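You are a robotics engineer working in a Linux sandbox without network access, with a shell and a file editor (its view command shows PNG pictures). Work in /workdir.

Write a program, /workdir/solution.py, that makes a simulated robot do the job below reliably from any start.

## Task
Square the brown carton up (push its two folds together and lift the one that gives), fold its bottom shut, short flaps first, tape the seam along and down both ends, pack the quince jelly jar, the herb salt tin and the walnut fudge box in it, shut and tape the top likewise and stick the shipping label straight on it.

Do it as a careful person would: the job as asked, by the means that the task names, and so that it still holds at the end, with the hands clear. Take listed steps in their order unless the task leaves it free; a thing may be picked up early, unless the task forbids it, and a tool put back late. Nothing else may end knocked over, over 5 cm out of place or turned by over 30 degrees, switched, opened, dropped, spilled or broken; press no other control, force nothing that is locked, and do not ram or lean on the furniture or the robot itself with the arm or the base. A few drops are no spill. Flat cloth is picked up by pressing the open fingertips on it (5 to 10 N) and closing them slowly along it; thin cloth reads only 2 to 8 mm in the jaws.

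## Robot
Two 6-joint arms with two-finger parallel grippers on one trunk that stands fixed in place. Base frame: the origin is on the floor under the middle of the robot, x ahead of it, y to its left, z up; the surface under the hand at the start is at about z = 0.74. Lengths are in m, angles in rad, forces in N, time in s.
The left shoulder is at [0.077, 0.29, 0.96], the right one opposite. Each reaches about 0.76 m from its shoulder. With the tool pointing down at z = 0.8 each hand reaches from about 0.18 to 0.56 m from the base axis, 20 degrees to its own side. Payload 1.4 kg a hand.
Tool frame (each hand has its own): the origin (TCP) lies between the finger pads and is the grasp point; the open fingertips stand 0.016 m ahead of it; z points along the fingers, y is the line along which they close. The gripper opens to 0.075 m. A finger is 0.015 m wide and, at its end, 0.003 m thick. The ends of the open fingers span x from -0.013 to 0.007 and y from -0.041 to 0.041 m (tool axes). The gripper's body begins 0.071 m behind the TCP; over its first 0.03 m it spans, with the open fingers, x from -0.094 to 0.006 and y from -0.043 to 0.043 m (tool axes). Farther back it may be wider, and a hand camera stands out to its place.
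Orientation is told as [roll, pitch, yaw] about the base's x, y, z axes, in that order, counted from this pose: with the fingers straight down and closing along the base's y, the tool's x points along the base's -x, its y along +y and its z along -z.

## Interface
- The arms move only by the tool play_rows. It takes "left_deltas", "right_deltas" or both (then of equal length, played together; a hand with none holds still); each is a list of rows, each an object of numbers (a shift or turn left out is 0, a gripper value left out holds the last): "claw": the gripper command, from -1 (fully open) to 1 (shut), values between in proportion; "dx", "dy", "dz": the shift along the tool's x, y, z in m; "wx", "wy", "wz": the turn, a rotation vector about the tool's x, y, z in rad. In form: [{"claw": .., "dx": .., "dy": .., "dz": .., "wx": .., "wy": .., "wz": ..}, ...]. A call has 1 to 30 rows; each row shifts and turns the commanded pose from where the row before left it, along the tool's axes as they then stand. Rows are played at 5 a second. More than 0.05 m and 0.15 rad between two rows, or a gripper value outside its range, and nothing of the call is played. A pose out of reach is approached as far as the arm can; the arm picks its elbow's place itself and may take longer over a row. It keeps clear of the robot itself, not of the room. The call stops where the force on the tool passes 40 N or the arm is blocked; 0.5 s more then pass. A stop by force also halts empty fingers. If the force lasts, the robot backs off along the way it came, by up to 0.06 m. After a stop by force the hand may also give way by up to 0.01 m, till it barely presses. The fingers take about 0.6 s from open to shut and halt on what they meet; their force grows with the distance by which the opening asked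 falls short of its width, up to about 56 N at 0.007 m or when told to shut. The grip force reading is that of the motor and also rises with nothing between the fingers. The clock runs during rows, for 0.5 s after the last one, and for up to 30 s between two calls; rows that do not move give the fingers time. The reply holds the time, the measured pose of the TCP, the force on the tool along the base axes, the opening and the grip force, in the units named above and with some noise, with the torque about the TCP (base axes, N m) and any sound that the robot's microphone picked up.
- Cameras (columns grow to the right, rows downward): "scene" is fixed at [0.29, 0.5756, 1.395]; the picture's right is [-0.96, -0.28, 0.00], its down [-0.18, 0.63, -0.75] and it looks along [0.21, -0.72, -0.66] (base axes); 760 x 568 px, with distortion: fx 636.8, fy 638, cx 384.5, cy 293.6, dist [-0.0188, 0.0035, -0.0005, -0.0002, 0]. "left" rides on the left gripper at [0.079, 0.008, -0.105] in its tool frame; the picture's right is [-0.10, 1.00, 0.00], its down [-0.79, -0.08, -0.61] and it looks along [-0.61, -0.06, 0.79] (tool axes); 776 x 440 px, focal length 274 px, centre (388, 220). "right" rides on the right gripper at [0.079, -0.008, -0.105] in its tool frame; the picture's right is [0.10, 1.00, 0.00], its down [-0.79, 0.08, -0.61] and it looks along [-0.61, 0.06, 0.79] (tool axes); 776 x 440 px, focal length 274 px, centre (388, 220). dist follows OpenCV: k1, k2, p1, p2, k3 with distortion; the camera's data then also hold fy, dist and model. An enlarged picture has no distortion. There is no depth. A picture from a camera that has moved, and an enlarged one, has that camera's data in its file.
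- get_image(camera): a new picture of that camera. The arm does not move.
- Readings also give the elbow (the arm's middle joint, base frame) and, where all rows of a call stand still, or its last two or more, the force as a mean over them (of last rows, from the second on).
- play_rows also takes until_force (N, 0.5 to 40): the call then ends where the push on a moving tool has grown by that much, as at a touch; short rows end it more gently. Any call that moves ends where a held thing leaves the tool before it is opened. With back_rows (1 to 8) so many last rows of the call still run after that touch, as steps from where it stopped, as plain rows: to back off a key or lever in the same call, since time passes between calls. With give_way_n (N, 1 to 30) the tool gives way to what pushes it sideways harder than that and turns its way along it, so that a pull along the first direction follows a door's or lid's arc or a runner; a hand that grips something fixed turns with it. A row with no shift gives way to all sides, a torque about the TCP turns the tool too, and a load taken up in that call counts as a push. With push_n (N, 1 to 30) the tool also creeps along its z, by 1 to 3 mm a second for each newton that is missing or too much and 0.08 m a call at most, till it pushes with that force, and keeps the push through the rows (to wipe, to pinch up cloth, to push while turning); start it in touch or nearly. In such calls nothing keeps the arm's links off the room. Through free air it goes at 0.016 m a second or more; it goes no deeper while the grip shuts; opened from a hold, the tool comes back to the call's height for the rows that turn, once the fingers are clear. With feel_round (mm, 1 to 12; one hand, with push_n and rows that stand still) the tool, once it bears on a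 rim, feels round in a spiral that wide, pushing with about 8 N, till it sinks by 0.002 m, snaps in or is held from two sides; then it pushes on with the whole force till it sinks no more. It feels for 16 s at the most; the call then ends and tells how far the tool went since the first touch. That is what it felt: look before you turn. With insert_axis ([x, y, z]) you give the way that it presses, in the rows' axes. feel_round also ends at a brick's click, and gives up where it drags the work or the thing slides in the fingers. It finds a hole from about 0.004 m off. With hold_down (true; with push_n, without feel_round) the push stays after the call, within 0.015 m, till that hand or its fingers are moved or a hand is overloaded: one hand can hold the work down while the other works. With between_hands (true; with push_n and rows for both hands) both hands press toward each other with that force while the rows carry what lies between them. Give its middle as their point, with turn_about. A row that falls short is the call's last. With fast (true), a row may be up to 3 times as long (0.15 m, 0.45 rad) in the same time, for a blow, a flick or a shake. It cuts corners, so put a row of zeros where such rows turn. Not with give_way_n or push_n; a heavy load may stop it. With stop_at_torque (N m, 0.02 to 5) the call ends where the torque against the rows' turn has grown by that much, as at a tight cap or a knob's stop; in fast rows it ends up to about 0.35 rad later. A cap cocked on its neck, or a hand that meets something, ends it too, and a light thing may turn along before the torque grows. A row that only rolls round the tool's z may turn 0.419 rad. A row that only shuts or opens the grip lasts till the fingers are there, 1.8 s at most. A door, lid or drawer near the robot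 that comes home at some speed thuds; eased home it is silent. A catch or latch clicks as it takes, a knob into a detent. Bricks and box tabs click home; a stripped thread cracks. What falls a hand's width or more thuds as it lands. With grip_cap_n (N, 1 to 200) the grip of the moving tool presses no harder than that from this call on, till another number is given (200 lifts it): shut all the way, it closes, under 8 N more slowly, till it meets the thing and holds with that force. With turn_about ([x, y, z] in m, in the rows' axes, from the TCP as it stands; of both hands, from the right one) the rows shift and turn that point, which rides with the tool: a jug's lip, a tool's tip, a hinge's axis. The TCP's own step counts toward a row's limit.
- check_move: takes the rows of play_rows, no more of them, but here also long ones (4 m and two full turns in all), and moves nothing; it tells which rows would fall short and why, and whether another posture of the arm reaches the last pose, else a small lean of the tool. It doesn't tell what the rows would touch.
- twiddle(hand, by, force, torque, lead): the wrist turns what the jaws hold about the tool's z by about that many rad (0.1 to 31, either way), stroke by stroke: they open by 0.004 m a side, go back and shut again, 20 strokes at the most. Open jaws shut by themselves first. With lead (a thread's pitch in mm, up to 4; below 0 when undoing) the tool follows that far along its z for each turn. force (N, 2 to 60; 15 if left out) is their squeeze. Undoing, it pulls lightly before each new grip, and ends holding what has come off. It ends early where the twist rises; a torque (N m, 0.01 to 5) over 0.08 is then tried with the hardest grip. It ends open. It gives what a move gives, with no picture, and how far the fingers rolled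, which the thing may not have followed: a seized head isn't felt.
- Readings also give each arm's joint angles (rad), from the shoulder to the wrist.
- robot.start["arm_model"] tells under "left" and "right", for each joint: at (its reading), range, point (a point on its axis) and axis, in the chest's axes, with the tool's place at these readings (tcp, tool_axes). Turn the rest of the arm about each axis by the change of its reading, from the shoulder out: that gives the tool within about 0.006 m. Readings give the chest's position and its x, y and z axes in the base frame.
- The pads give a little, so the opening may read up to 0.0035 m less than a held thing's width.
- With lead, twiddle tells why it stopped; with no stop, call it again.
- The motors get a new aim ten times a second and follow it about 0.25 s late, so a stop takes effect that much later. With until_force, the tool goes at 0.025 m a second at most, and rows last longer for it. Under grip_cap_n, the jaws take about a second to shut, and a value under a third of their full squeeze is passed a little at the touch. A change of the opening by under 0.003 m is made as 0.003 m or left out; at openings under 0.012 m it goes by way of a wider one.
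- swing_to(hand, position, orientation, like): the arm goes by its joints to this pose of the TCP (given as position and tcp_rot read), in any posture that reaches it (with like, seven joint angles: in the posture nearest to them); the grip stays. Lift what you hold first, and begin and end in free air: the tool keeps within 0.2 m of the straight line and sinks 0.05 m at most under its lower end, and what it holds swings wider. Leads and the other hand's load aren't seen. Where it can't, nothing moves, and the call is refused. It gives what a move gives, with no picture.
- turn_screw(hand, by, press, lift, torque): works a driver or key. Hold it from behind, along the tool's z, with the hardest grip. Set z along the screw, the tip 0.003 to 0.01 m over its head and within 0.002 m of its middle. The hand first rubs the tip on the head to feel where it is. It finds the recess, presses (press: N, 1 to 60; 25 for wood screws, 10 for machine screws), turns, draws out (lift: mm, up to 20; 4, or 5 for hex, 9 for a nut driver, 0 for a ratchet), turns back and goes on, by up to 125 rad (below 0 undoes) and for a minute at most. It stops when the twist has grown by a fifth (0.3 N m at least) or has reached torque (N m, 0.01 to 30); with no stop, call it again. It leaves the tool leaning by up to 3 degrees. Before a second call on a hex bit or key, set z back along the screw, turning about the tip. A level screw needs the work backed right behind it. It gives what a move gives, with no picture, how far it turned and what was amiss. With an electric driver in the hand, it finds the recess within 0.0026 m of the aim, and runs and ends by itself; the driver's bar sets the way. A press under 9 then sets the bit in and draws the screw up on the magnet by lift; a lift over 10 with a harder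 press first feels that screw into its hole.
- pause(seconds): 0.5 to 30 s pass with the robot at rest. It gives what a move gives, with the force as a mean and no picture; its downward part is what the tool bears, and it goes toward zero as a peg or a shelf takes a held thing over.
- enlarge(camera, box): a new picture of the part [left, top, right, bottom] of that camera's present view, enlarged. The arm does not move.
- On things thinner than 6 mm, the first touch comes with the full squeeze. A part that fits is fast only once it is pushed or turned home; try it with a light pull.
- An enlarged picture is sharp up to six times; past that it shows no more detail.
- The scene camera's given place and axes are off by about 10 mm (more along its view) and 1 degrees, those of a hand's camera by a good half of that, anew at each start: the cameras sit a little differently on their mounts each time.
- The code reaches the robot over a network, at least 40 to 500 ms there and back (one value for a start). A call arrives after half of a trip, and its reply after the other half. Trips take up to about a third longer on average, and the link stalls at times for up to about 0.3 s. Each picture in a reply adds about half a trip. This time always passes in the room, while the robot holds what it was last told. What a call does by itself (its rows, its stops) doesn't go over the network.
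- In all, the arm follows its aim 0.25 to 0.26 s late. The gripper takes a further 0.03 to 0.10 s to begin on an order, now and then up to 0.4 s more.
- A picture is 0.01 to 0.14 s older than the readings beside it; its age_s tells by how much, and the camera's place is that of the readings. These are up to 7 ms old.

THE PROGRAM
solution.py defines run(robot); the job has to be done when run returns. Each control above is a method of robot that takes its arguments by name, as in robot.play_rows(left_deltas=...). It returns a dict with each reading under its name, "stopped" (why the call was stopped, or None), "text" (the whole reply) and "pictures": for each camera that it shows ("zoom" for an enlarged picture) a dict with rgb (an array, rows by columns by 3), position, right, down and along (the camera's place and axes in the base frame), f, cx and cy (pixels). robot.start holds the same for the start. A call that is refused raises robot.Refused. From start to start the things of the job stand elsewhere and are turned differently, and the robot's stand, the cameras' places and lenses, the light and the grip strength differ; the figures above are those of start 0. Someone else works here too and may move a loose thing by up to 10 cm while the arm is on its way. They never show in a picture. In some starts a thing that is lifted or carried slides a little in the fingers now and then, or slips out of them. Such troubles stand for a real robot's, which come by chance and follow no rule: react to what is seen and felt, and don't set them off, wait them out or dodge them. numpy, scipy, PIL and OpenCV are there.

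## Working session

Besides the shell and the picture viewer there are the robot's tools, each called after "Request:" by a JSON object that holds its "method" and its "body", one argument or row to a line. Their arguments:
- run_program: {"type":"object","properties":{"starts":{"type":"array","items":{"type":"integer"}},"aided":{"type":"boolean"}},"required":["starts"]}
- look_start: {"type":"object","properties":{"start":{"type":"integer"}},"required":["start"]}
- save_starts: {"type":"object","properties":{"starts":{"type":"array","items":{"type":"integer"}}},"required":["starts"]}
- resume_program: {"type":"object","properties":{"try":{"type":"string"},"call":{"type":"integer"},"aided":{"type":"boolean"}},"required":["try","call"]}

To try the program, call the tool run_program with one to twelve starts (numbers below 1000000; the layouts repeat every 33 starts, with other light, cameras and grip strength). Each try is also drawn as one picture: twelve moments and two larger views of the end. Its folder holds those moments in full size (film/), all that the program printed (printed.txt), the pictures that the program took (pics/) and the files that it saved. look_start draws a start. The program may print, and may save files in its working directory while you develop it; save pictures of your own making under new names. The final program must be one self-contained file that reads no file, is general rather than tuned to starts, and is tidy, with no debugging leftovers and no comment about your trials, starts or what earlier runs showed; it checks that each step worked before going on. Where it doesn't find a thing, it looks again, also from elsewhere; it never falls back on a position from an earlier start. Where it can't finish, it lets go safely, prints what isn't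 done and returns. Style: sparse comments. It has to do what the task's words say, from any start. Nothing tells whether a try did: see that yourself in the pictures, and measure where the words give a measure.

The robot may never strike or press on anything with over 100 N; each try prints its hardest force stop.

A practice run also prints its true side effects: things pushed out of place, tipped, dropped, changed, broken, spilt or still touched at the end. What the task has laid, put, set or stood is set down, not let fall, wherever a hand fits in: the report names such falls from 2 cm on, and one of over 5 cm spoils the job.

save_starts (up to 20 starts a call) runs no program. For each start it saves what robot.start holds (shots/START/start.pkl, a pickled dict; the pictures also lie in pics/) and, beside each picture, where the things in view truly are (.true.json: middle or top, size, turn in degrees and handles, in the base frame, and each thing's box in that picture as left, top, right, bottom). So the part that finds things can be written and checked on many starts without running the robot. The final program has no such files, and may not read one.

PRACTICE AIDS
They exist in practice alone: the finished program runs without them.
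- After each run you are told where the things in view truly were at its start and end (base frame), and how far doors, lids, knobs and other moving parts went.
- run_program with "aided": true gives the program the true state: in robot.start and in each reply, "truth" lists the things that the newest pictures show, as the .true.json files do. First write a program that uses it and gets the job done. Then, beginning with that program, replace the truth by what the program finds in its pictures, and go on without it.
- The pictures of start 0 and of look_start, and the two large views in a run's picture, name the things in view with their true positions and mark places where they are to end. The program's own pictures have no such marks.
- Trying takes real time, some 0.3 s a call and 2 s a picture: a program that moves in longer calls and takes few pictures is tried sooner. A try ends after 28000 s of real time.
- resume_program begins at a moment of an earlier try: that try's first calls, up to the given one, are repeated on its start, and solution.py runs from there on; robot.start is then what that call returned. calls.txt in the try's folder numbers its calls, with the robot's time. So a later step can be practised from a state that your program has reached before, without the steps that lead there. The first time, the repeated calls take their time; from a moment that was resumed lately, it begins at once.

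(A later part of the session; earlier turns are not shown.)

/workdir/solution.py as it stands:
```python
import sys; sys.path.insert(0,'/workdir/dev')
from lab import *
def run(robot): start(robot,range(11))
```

```bash
cd /workdir; cat tmp/build.py; wc -l src/*.py; ls runs | tail -15
```

```text
"""builds the self-contained solution: python tmp/build.py [out]"""
import glob,re,sys,ast
src=[open(f).read().strip('\n') for f in sorted(glob.glob('/workdir/src/[a-z]_*.py'))]
text='\n\n\n'.join(src)+'\n'
lines=[l for l in text.split('\n') if not re.match(r'\s*(rig|self)\.(debug\w*|mark)\(',l)]
text='\n'.join(lines)
ast.parse(text)
for k,l in enumerate(lines):
    if len(l)>120: print('long',k+1,len(l),l.strip()[:70])
    if re.search('debug|mark\(',l): print('left',k+1,l)
open(sys.argv[1] if len(sys.argv)>1 else '/workdir/solution.py','w').write(text)
print(len(lines),'lines')
   162 src/a_geom.py
   295 src/b_arm.py
   304 src/c_rig.py
   100 src/d_things.py
   175 src/e_camera.py
   151 src/f_survey.py
   143 src/g_seeing.py
   405 src/h_carton.py
   159 src/i_shut.py
   138 src/j_pack.py
   164 src/k_tape.py
   106 src/l_label.py
   274 src/m_job.py
  2576 total
086_start44
086_start45
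086_start51
087_start41
087_start43
087_start52
087_start53
087_start56
087_start59
087_start60
087_start61
087_start62
087_start63
087_start64
087_start65
```

```bash
cd /workdir; cat dev/lab.py
```

```text
"""Development harness: loads src/*.py, adds truth-based looking, marks and prints."""
import os, sys, glob, pickle, time
for _f in sorted(glob.glob('/workdir/src/[a-z]_*.py')): exec(compile(open(_f).read(), _f, 'exec'))
np.set_printoptions(precision=3, suppress=True, linewidth=220)
DRY = bool(os.environ.get('DRY')); deg = np.degrees
def mm(v): return np.round(np.asarray(v)*1000).astype(int)
def true_carton(things):
    """Carton from one picture's truth."""
    t = {x['name'].replace('brown carton ', ''): x for x in things}
    w = [v['now'] if 'back' not in k else 180-v['now'] for k, v in t.items() if k.endswith('wall')]
    if not w: return None
    c = Carton(np.eye(4), rad(w[0])); P = []; Q = []; A = []; B = []
    for k, v in t.items():
        s = k.split()
        if k == 'brown carton': P.append(EZ*CARD/2); Q.append(v['centre'])
        elif s[-1] == 'wall':
            W, L = c.wall(s[0]); P.append(apply(W, [L/2, 0, -CARD/2])); Q.append(v['centre']); A.append(-EY); B.append(v['axis'])
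        elif s[-1] == 'flap':
            F = c.flap(s[0], s[1], 0); P.append(F[:3, 3]); Q.append(v['pivot']); A.append(F[:3, 0]); B.append(v['axis']); c.flaps[s[0], s[1]] = rad(v['now'])
    P, Q = np.array(P), np.array(Q); R = Rotation.align_vectors(np.r_[Q-Q.mean(0), np.array(B)*.07], np.r_[P-P.mean(0), np.array(A)*.07])[0].as_matrix()
    c.frame = pose(R, Q.mean(0)-R@P.mean(0)); return c
def describe(c):
    R = c.frame[:3, :3]
    return (f"mid={mm(c.middle())} x={R[:,0].round(2)} y={R[:,1].round(2)} wall={deg(c.angle):.1f} " +
            ' '.join(f'{k[0][0]}{k[1][0]}={deg(a):.0f}' for k, a in sorted(c.flaps.items(), key=lambda a: a[0][::-1]) if abs(a) > .03))
def why(arm, H, stages, P, grace=0.):
    for F, S, *f in stages:
        q, m = arm.solve(F@H); lean = leaning(arm.hand, q, f[0])-q if f else 0.; d = {k: arm.clearance(q[None], P, {k: v}, grace, .03, lean)[0] for k, v in S.items()}; k = min(d, key=d.get)
        print(f'     p={mm((F@H)[:3,3])} z={(F@H)[:3,2].round(2)} q={q.round(2)} m={m:.2f} {k} {d[k]*1000:.0f}')
def canon(c, packed=None):
    """True carton relabelled so that its upper end is 'bottom' and x points to the left."""
    if abs(c.frame[2,1])<.7: return c
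    M=c.middle(); R=c.frame[:3,:3]; fl=dict(c.flaps); ang=c.angle; sw={'front':'back','back':'front','left':'right','right':'left','top':'bottom','bottom':'top'}
    if R[2,1]>0: R=R@rx(np.pi); ang=np.pi-ang; fl={(sw[n] if n in('front','back') else n,sw[e]):a for (n,e),a in fl.items()}
    if R[1,0]<0: R=R@ry(np.pi); fl={(sw[n],e):a for (n,e),a in fl.items()}
    n=Carton(pose(R),ang,fl); return n.but(shift(M-n.middle())@n.frame)

NAMES={'box':'walnut fudge box','jar':'quince jelly jar','tin':'herb salt tin','gun':'red tape gun','label':'shipping label'}
OPT=dict(cheat=False,debug=True,quiet=False,roller=1)
def _getstate(v): return {k:x for k,x in v.__dict__.items() if k!='colour'}
def _setstate(v,d):
    v.__dict__.update(d); red,green,blue=np.log(cv2.GaussianBlur(v.rgb.astype(np.float32),(0,0),.6)+4).transpose(2,0,1)
    v.colour=np.dstack([red-green,green-blue,(red+green+blue)/3]); v.colour[~v.free]=np.nan
View.__getstate__=_getstate; View.__setstate__=_setstate
def caller(k=2): return sys._getframe(k).f_code.co_name
def cdiff(c,t):
    d=logr(c.frame[:3,:3]@t.frame[:3,:3].T); fl=[f'{k[0][0]}{k[1][0]}{deg(c.flaps.get(k,0)-a):+.0f}' for k,a in t.flaps.items() if abs(c.flaps.get(k,0)-a)>.1]
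    e=(c.middle()-t.middle())*1000; bad=np.linalg.norm(e)>6 or np.linalg.norm(d)>.06 or abs(c.angle-t.angle)>.08
    return f"err={e.round(1)} rot={deg(d).round(1)} wall{deg(c.angle-t.angle):+.1f} {' '.join(fl)}",bad
class Lab(Job):
    def __init__(s, robot):
        s.n=0; s.t=0; s.truth={}; s.tc=None; s.M=np.eye(4); s.fits=[]; s.take(robot.start); Job.__init__(s,robot)
    def take(s,r):
        if r.get('truth') and not DRY:
            for t in r['truth']: s.truth[t['name']]=t
            s.tc=true_carton(r['truth']) or s.tc
    def true(s): return canon(s.tc.but(s.M@s.tc.frame))
    def true_place(s,name):
        t=s.truth[NAMES[name]]; return s.M@planar(*t['centre'][:2],rad(t['yaw']+90*(name=='label')))
    def call(s,name,**k):
        r=Job.call(s,name,**k); s.n+=1; s.take(r)
        if name=='play_rows' and not DRY:
            with open('joints.pkl','ab') as f:
                for h,a in s.arms.items():
                    if h+'_deltas' in k: q=ik(h,a.read)[0]; pickle.dump(dict(n=s.n,hand=h,cmd=ik(h,a.command)[0],read=q,aim=a.angles(a.aim),at=a.joints(),give=a.give(q,a.push),lag=a.lag,push=a.push,weight=a.weight,rows=len(k[h+'_deltas']),F=r[h+'_force'],who=caller(4)+'.'+caller(3)),f)
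        if any('out of reach' in k for k in r): print('  SHORT',s.n,caller(4),caller(5),[k for k in r if 'out of reach' in k][0][:150])
        if 'left_position' in r:
            s.r=r; s.t=r['time']; extra=[l for l in r['text'].split('\n') if l.strip() and not l.startswith(('time','left_','right_','chest','left joints','right joints','stops so far'))]
            if extra: print('  TEXT',s.n,' / '.join(extra)[:200])
        return r
    def play(s,paths,jaws=None,pushes=None,**o):
        if DRY:
            out={}
            for h,p in paths.items():
                a=s[h]; q=a.angles(np.array(p[::2]+p[-1:])); P=np.vstack([hand_points(np.ravel((jaws or {}).get(h,a.jaws))[-1]),a.load])
                push=np.reshape((pushes or {}).get(h,a.push),(-1,3))[-1]; lean=np.zeros(q.shape); lean[-1]=a.give(q[-1],push)
                for k,v in s.solids(None if len(paths)==2 else h,['carton']).items():
                    if k not in('table','load') and (d:=a.clearance(q,P[:len(P)-len(a.load)*k.startswith('told')],{k:v},lean=lean).min())<.003 and not (k.split()[0] in NAMES and k.split()[0]==getattr(s,'cur',0)): out[h[0]+':'+k]=int(d*1000)
            if len(paths)==2:
                d=min(s['right'].clearance(s['right'].angles(paths['right'][min(i,len(paths['right'])-1)])[None],s['right'].points(),s['left'].solids(paths['left'][min(i,len(paths['left'])-1)],s['left'].jaws))[0] for i in range(0,max(map(len,paths.values())),2))
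                if d<.005: out['arms']=int(d*1000)
            f=sys._getframe(1)
            while f.f_code.co_name in('move','press','grip','settle','together','play'): f=f.f_back
            if out: print('  CLOSE',f.f_code.co_name,f.f_lineno,out)
        Job.play(s,paths,jaws,pushes,**o)
        if DRY:
            for h,w in (jaws or {}).items():
                if np.ravel(w)[-1]==0:
                    f=sys._getframe(1); W=.002
                    while f:
                        if f.f_code.co_name=='pick_up': W=GRIPS[f.f_locals['name']][0]
                        f=f.f_back
                    s[h].width=s.robot.w[h]=W
    def survey(s):
        if not DRY:
            Job.survey(s); print('  found',*[f"{k} {mm((s.places[k]-s.true_place(k))[:2,3])}" for k in NAMES if NAMES[k] in s.truth],'table',mm(s.table[:2,3]),deg(heading(s.table[:3,0])).round(),s.width,len(s.things['others'])); return
        L=pickle.load(open('/workdir/dev/layouts.pkl','rb'))[s.robot.n]; s.believe(Carton(L['carton'],FLAT)); s.table,s.width,s.things['others']=L['table']
        for k in NAMES: s.note(k,L[k])
        R=np.random.default_rng(s.robot.n+100*int(os.environ.get('SEED',0)))
        for h in HANDS:
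            if os.environ.get('SEED'):
                o=rad(np.clip(R.normal(size=6)*[.3,.3,.4,4,1.8,3.3],-7.5,7.5)); s[h].adjust(o,shift(fk(h,PLAIN)[:3,3]-fk(h,PLAIN+o)[:3,3]+R.normal(size=3)*.003))
            s.robot.T[h]=s[h].read=ASIDE[h]; s[h].aim=s[h].tool(s[h].joints()); s[h].sync()
        if os.environ.get('SEED'): print('off',*[deg(s[h].offsets[3:5]).round().astype(int) for h in HANDS])
    def debug_cal(s,x,a,b):
        t=s.truth['brown carton']; s.M=planar(*x[-3:])@inv(planar(*t['centre'][:2],rad(t['yaw'])))
        print(f'  cal {np.median(abs(a)):.2f} {np.median(abs(b)):.2f}',*[f'{deg(y[:6]).round(1)} {mm(y[12:17])}' for y in np.split(x[:-3],2)],'flat',mm(x[-3:-1]),deg(x[-1]).round(),'off',mm(x[-3:-1]-t['centre'][:2]),(deg(x[-1])-t['yaw']).round(1))
    def see(s,name,hand,**k):
        s.cur=name
        if DRY:
            if k: s.visit(hand,s.places[name][:3,3]+EZ*.04,[.4,0,-1],.22)
            return s.places[name]
        s.truth.pop(NAMES[name],None); before=s.places[name]; s.seen=[]
        try: G=Job.see(s,name,hand,**k)
        finally: pickle.dump((s.seen,name,before,s.true_place(name) if NAMES[name] in s.truth else None),open(f'see_{s.n:03}.pkl','wb'))
        if NAMES[name] in s.truth:
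            T=s.true_place(name); print(f'[{s.n} {s.t:.0f}s] {caller()} {name} at',mm(G[:2,3]),'moved',mm((G-before)[:2,3]),'err',((G-T)[:2,3]*1000).round(1),deg(wrap(heading(G[:3,0])-heading(T[:3,0]),SYMMETRY[name] or 1e-9)).round(1),'tilt',s.truth[NAMES[name]].get('tilt'),len(s.seen))
        return G
    def view(s,*a,**k):
        if DRY: return None
        v=Job.view(s,*a,**k); s.seen=getattr(s,'seen',[])[-7:]+[v]; return v
    def debug_fit(s,views,guesses,radius,c,share,error):
        s.fits.append(f"{''.join(v.camera[0] for v in views)}:{share:.2f}/{error*1000:.1f}"); s.last=(views,guesses,radius)
    def see_carton(s,*guesses,**k):
        if DRY: s.believe(guesses[0]); return s.carton
        who=caller(3) if caller() in('review','confirm') else caller(); who+='?'*(caller()=='confirm')
        s.fits=[]
        try: c=Job.see_carton(s,*guesses,**k)
        except Failed:
            if not OPT['cheat']: raise
            c=guesses[0]
        finally: pickle.dump((*s.last,s.true()),open(f'fit_{s.n:03}.pkl','wb'))
        t=s.true(); text,bad=cdiff(c,t); print(f'[{s.n} {s.t:.0f}s]',who,describe(t),'|',text,*s.fits,'BAD'*int(bad))
        if bad and OPT['cheat']:
            g=min(guesses,key=lambda g:gap(g.frame,t.frame)[1]+abs(g.angle-t.angle)); s.believe(g.but(t.frame,t.angle if g.angle!=FLAT else None,{k:a for k,a in t.flaps.items() if g.flaps.get(k)!=np.pi/2}))
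        return s.carton
    def debug(s,tag):
        if tag.startswith('HITCH'): print(f'[{s.n} {s.t:.0f}s]',tag); assert not DRY,tag
        if DRY or not OPT['debug']: return
        s.call('get_image',camera='scene'); c=s.true(); F=c.lid() if abs(c.frame[2,1])>.7 else c.frame
        print(f'[{s.n} {s.t:.0f}s] ({tag})',describe(c),*[f"{h[0]}:{mm(apply(inv(F)@s[h].now(),s[h].point))} e={mm(F[:3,:3].T@(apply(s[h].now(),s[h].point)-apply(s[h].aim,s[h].point)))}" for h in HANDS])
    def debug_roller(s,lid,H,place,along,up):
        if DRY or not OPT['roller']: return
        R=s['right']; G=R.now()@inv(H); r=s.r; t=''
        if OPT['roller']>1:
            s.truth.pop(NAMES['gun'],None); s.call('get_image',camera='scene'); g=s.truth.get(NAMES['gun'])
            if g:
                L=s.true().lid(); c,h=apply(s.M,g['centre']),apply(s.M,g['handles'][0]); Q=Rotation.align_vectors([h-c,G[:3,2]],[[-.094,-.017,0],EZ],[np.inf,1])[0].as_matrix()
                t=f"true {mm(apply(inv(L),c+Q@(ROLLER-[0,0,.029])))} slip {deg(logr(G[:3,:3].T@Q)).round(0)} tilt {g['tilt']} lid {mm((inv(lid)@L)[:3,3])}"
        print(f"   {s.n} {np.array([*place,along,up])} at {mm(apply(inv(lid)@G,ROLLER))} w {R.width*1000:.1f} F {(lid[:3,:3].T@r['right_force']).round(0)}",t)
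    def debug_tape(s,views,F,lengths):
        print('  tape',''.join(v.camera[0] for v in views),tape_cover(views,F,lengths)); pickle.dump((views,F,lengths,s.true()),open(f'tape_{s.n:03}_{len(lengths)}_{lengths[0]*1000:.0f}.pkl','wb'))
    def debug_label(s,views,L,x,share,errors):
        t=s.truth.get(NAMES['label']); print('  label',''.join(v.camera[0] for v in views),(x*[1000,1000,57,1000,57,57]).round(1),f'{share:.2f}',(errors[:3]*[1000,1000,57]).round(1),'true',mm(apply(s.M,t['centre'])-L[:3,3]),deg(wrap(rad(t['yaw']+90)+heading(s.M[:3,0])-heading(L[:3,0]),np.pi)).round(1),t['tilt'])
        pickle.dump((views,L),open(f'label_{s.n:03}.pkl','wb'))
    def mark(s,name):
        if not DRY: pickle.dump({k:v for k,v in s.__dict__.items() if k not in('robot','seen','last','r')},open(f'mark_{name}.pkl','wb')); print('MARK',name,'call',s.n)
def describe(c):
    R=c.frame[:3,:3]
    return (f"{mm(c.middle())} yaw={deg(heading(R[:,0])):.0f} up={R[2,1]:.2f} wall={deg(c.angle):.1f} "+' '.join(f'{k[0][0]}{k[1][0]}={deg(a):.0f}' for k,a in sorted(c.flaps.items(),key=lambda a:a[0][::-1]) if abs(a)>.05 and not(k[1]=='top' and abs(a-1.57)<.1)))
_best_of=Limb.best_of
def best_of(arm,options,*a,**k):
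    i,m=_best_of(arm,options,*a,**k); f=sys._getframe(1)
    if (f.f_code.co_name=='select' or (f.f_code.co_name=='choose' and f.f_locals['spread'] is None)) and m<(.45 if OPT["quiet"] else OPT.get("low",.5)):
        T=a[0][0][0]@(options[i] if np.ndim(options)==3 else options[0,i]); print(f"  low {arm.hand[0]} {f.f_locals['what']}: m={m:.2f} z={T[:3,2].round(2)}")
        if m<OPT.get('why',.2) and np.ndim(options)==3 and not OPT['quiet']: why(arm,options[i],a[0],a[1],a[4] if len(a)>4 else 0.)
    return i,m
Limb.best_of=best_of
if DRY: short_of_flap=lambda *a:.004
def start(robot,steps,mark=None):
    if not DRY: sys.stdout=open('log.txt','w',buffering=1)
    if mark:
        g=Lab.__new__(Lab); g.__dict__.update(pickle.load(open(f'/workdir/runs/{mark}.pkl','rb'))); g.robot=robot
        if DRY: robot.T={h:g[h].command for h in HANDS}; robot.w={h:g[h].width for h in HANDS}
    else: g=Lab(robot)
    for k in steps:
        try:
            g.expect()
            if callable(k): k(g)
            else: STEPS[k][1](g); g.mark(f's{k}')
        except Failed as e:
            print('FAILED',k,e)
            if DRY and not OPT['quiet']: raise
            break
    return g
if DRY:
    taped=lambda rig: [rig.travel(**{h:view_pose(rig,h,apply(rig.carton.lid(),[w*.1085,0,-.025]),-w*rig.carton.lid()[:3,0]-.7*EZ,.26)}) or rig.travel(**{h:b}) for h,w,b in (('right',-1,rig['right'].aim),('left',1,rig['left'].aim))]
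    see_label=lambda rig,L,loose:(np.eye(4),1)
    Arm.realign=lambda s:None
    _now=Arm.now; Arm.now=lambda s: s.aim if hasattr(s,'aim') else _now(s)
def torques(g,F):
    for h in HANDS:
        a=g[h]; qc=ik(h,a.command)[0]; qr=ik(h,a.read)[0]; R=F[:3,:3].T
        print(f'     {h[0]} cmd-read',mm(qc-qr),'ff',mm(a.give(qr,a.push)),'lag',a.lag.round(1),'miss',mm(a.angles(a.aim)-a.joints()),'F',(R@g.r[h+'_force']).round(0))
```

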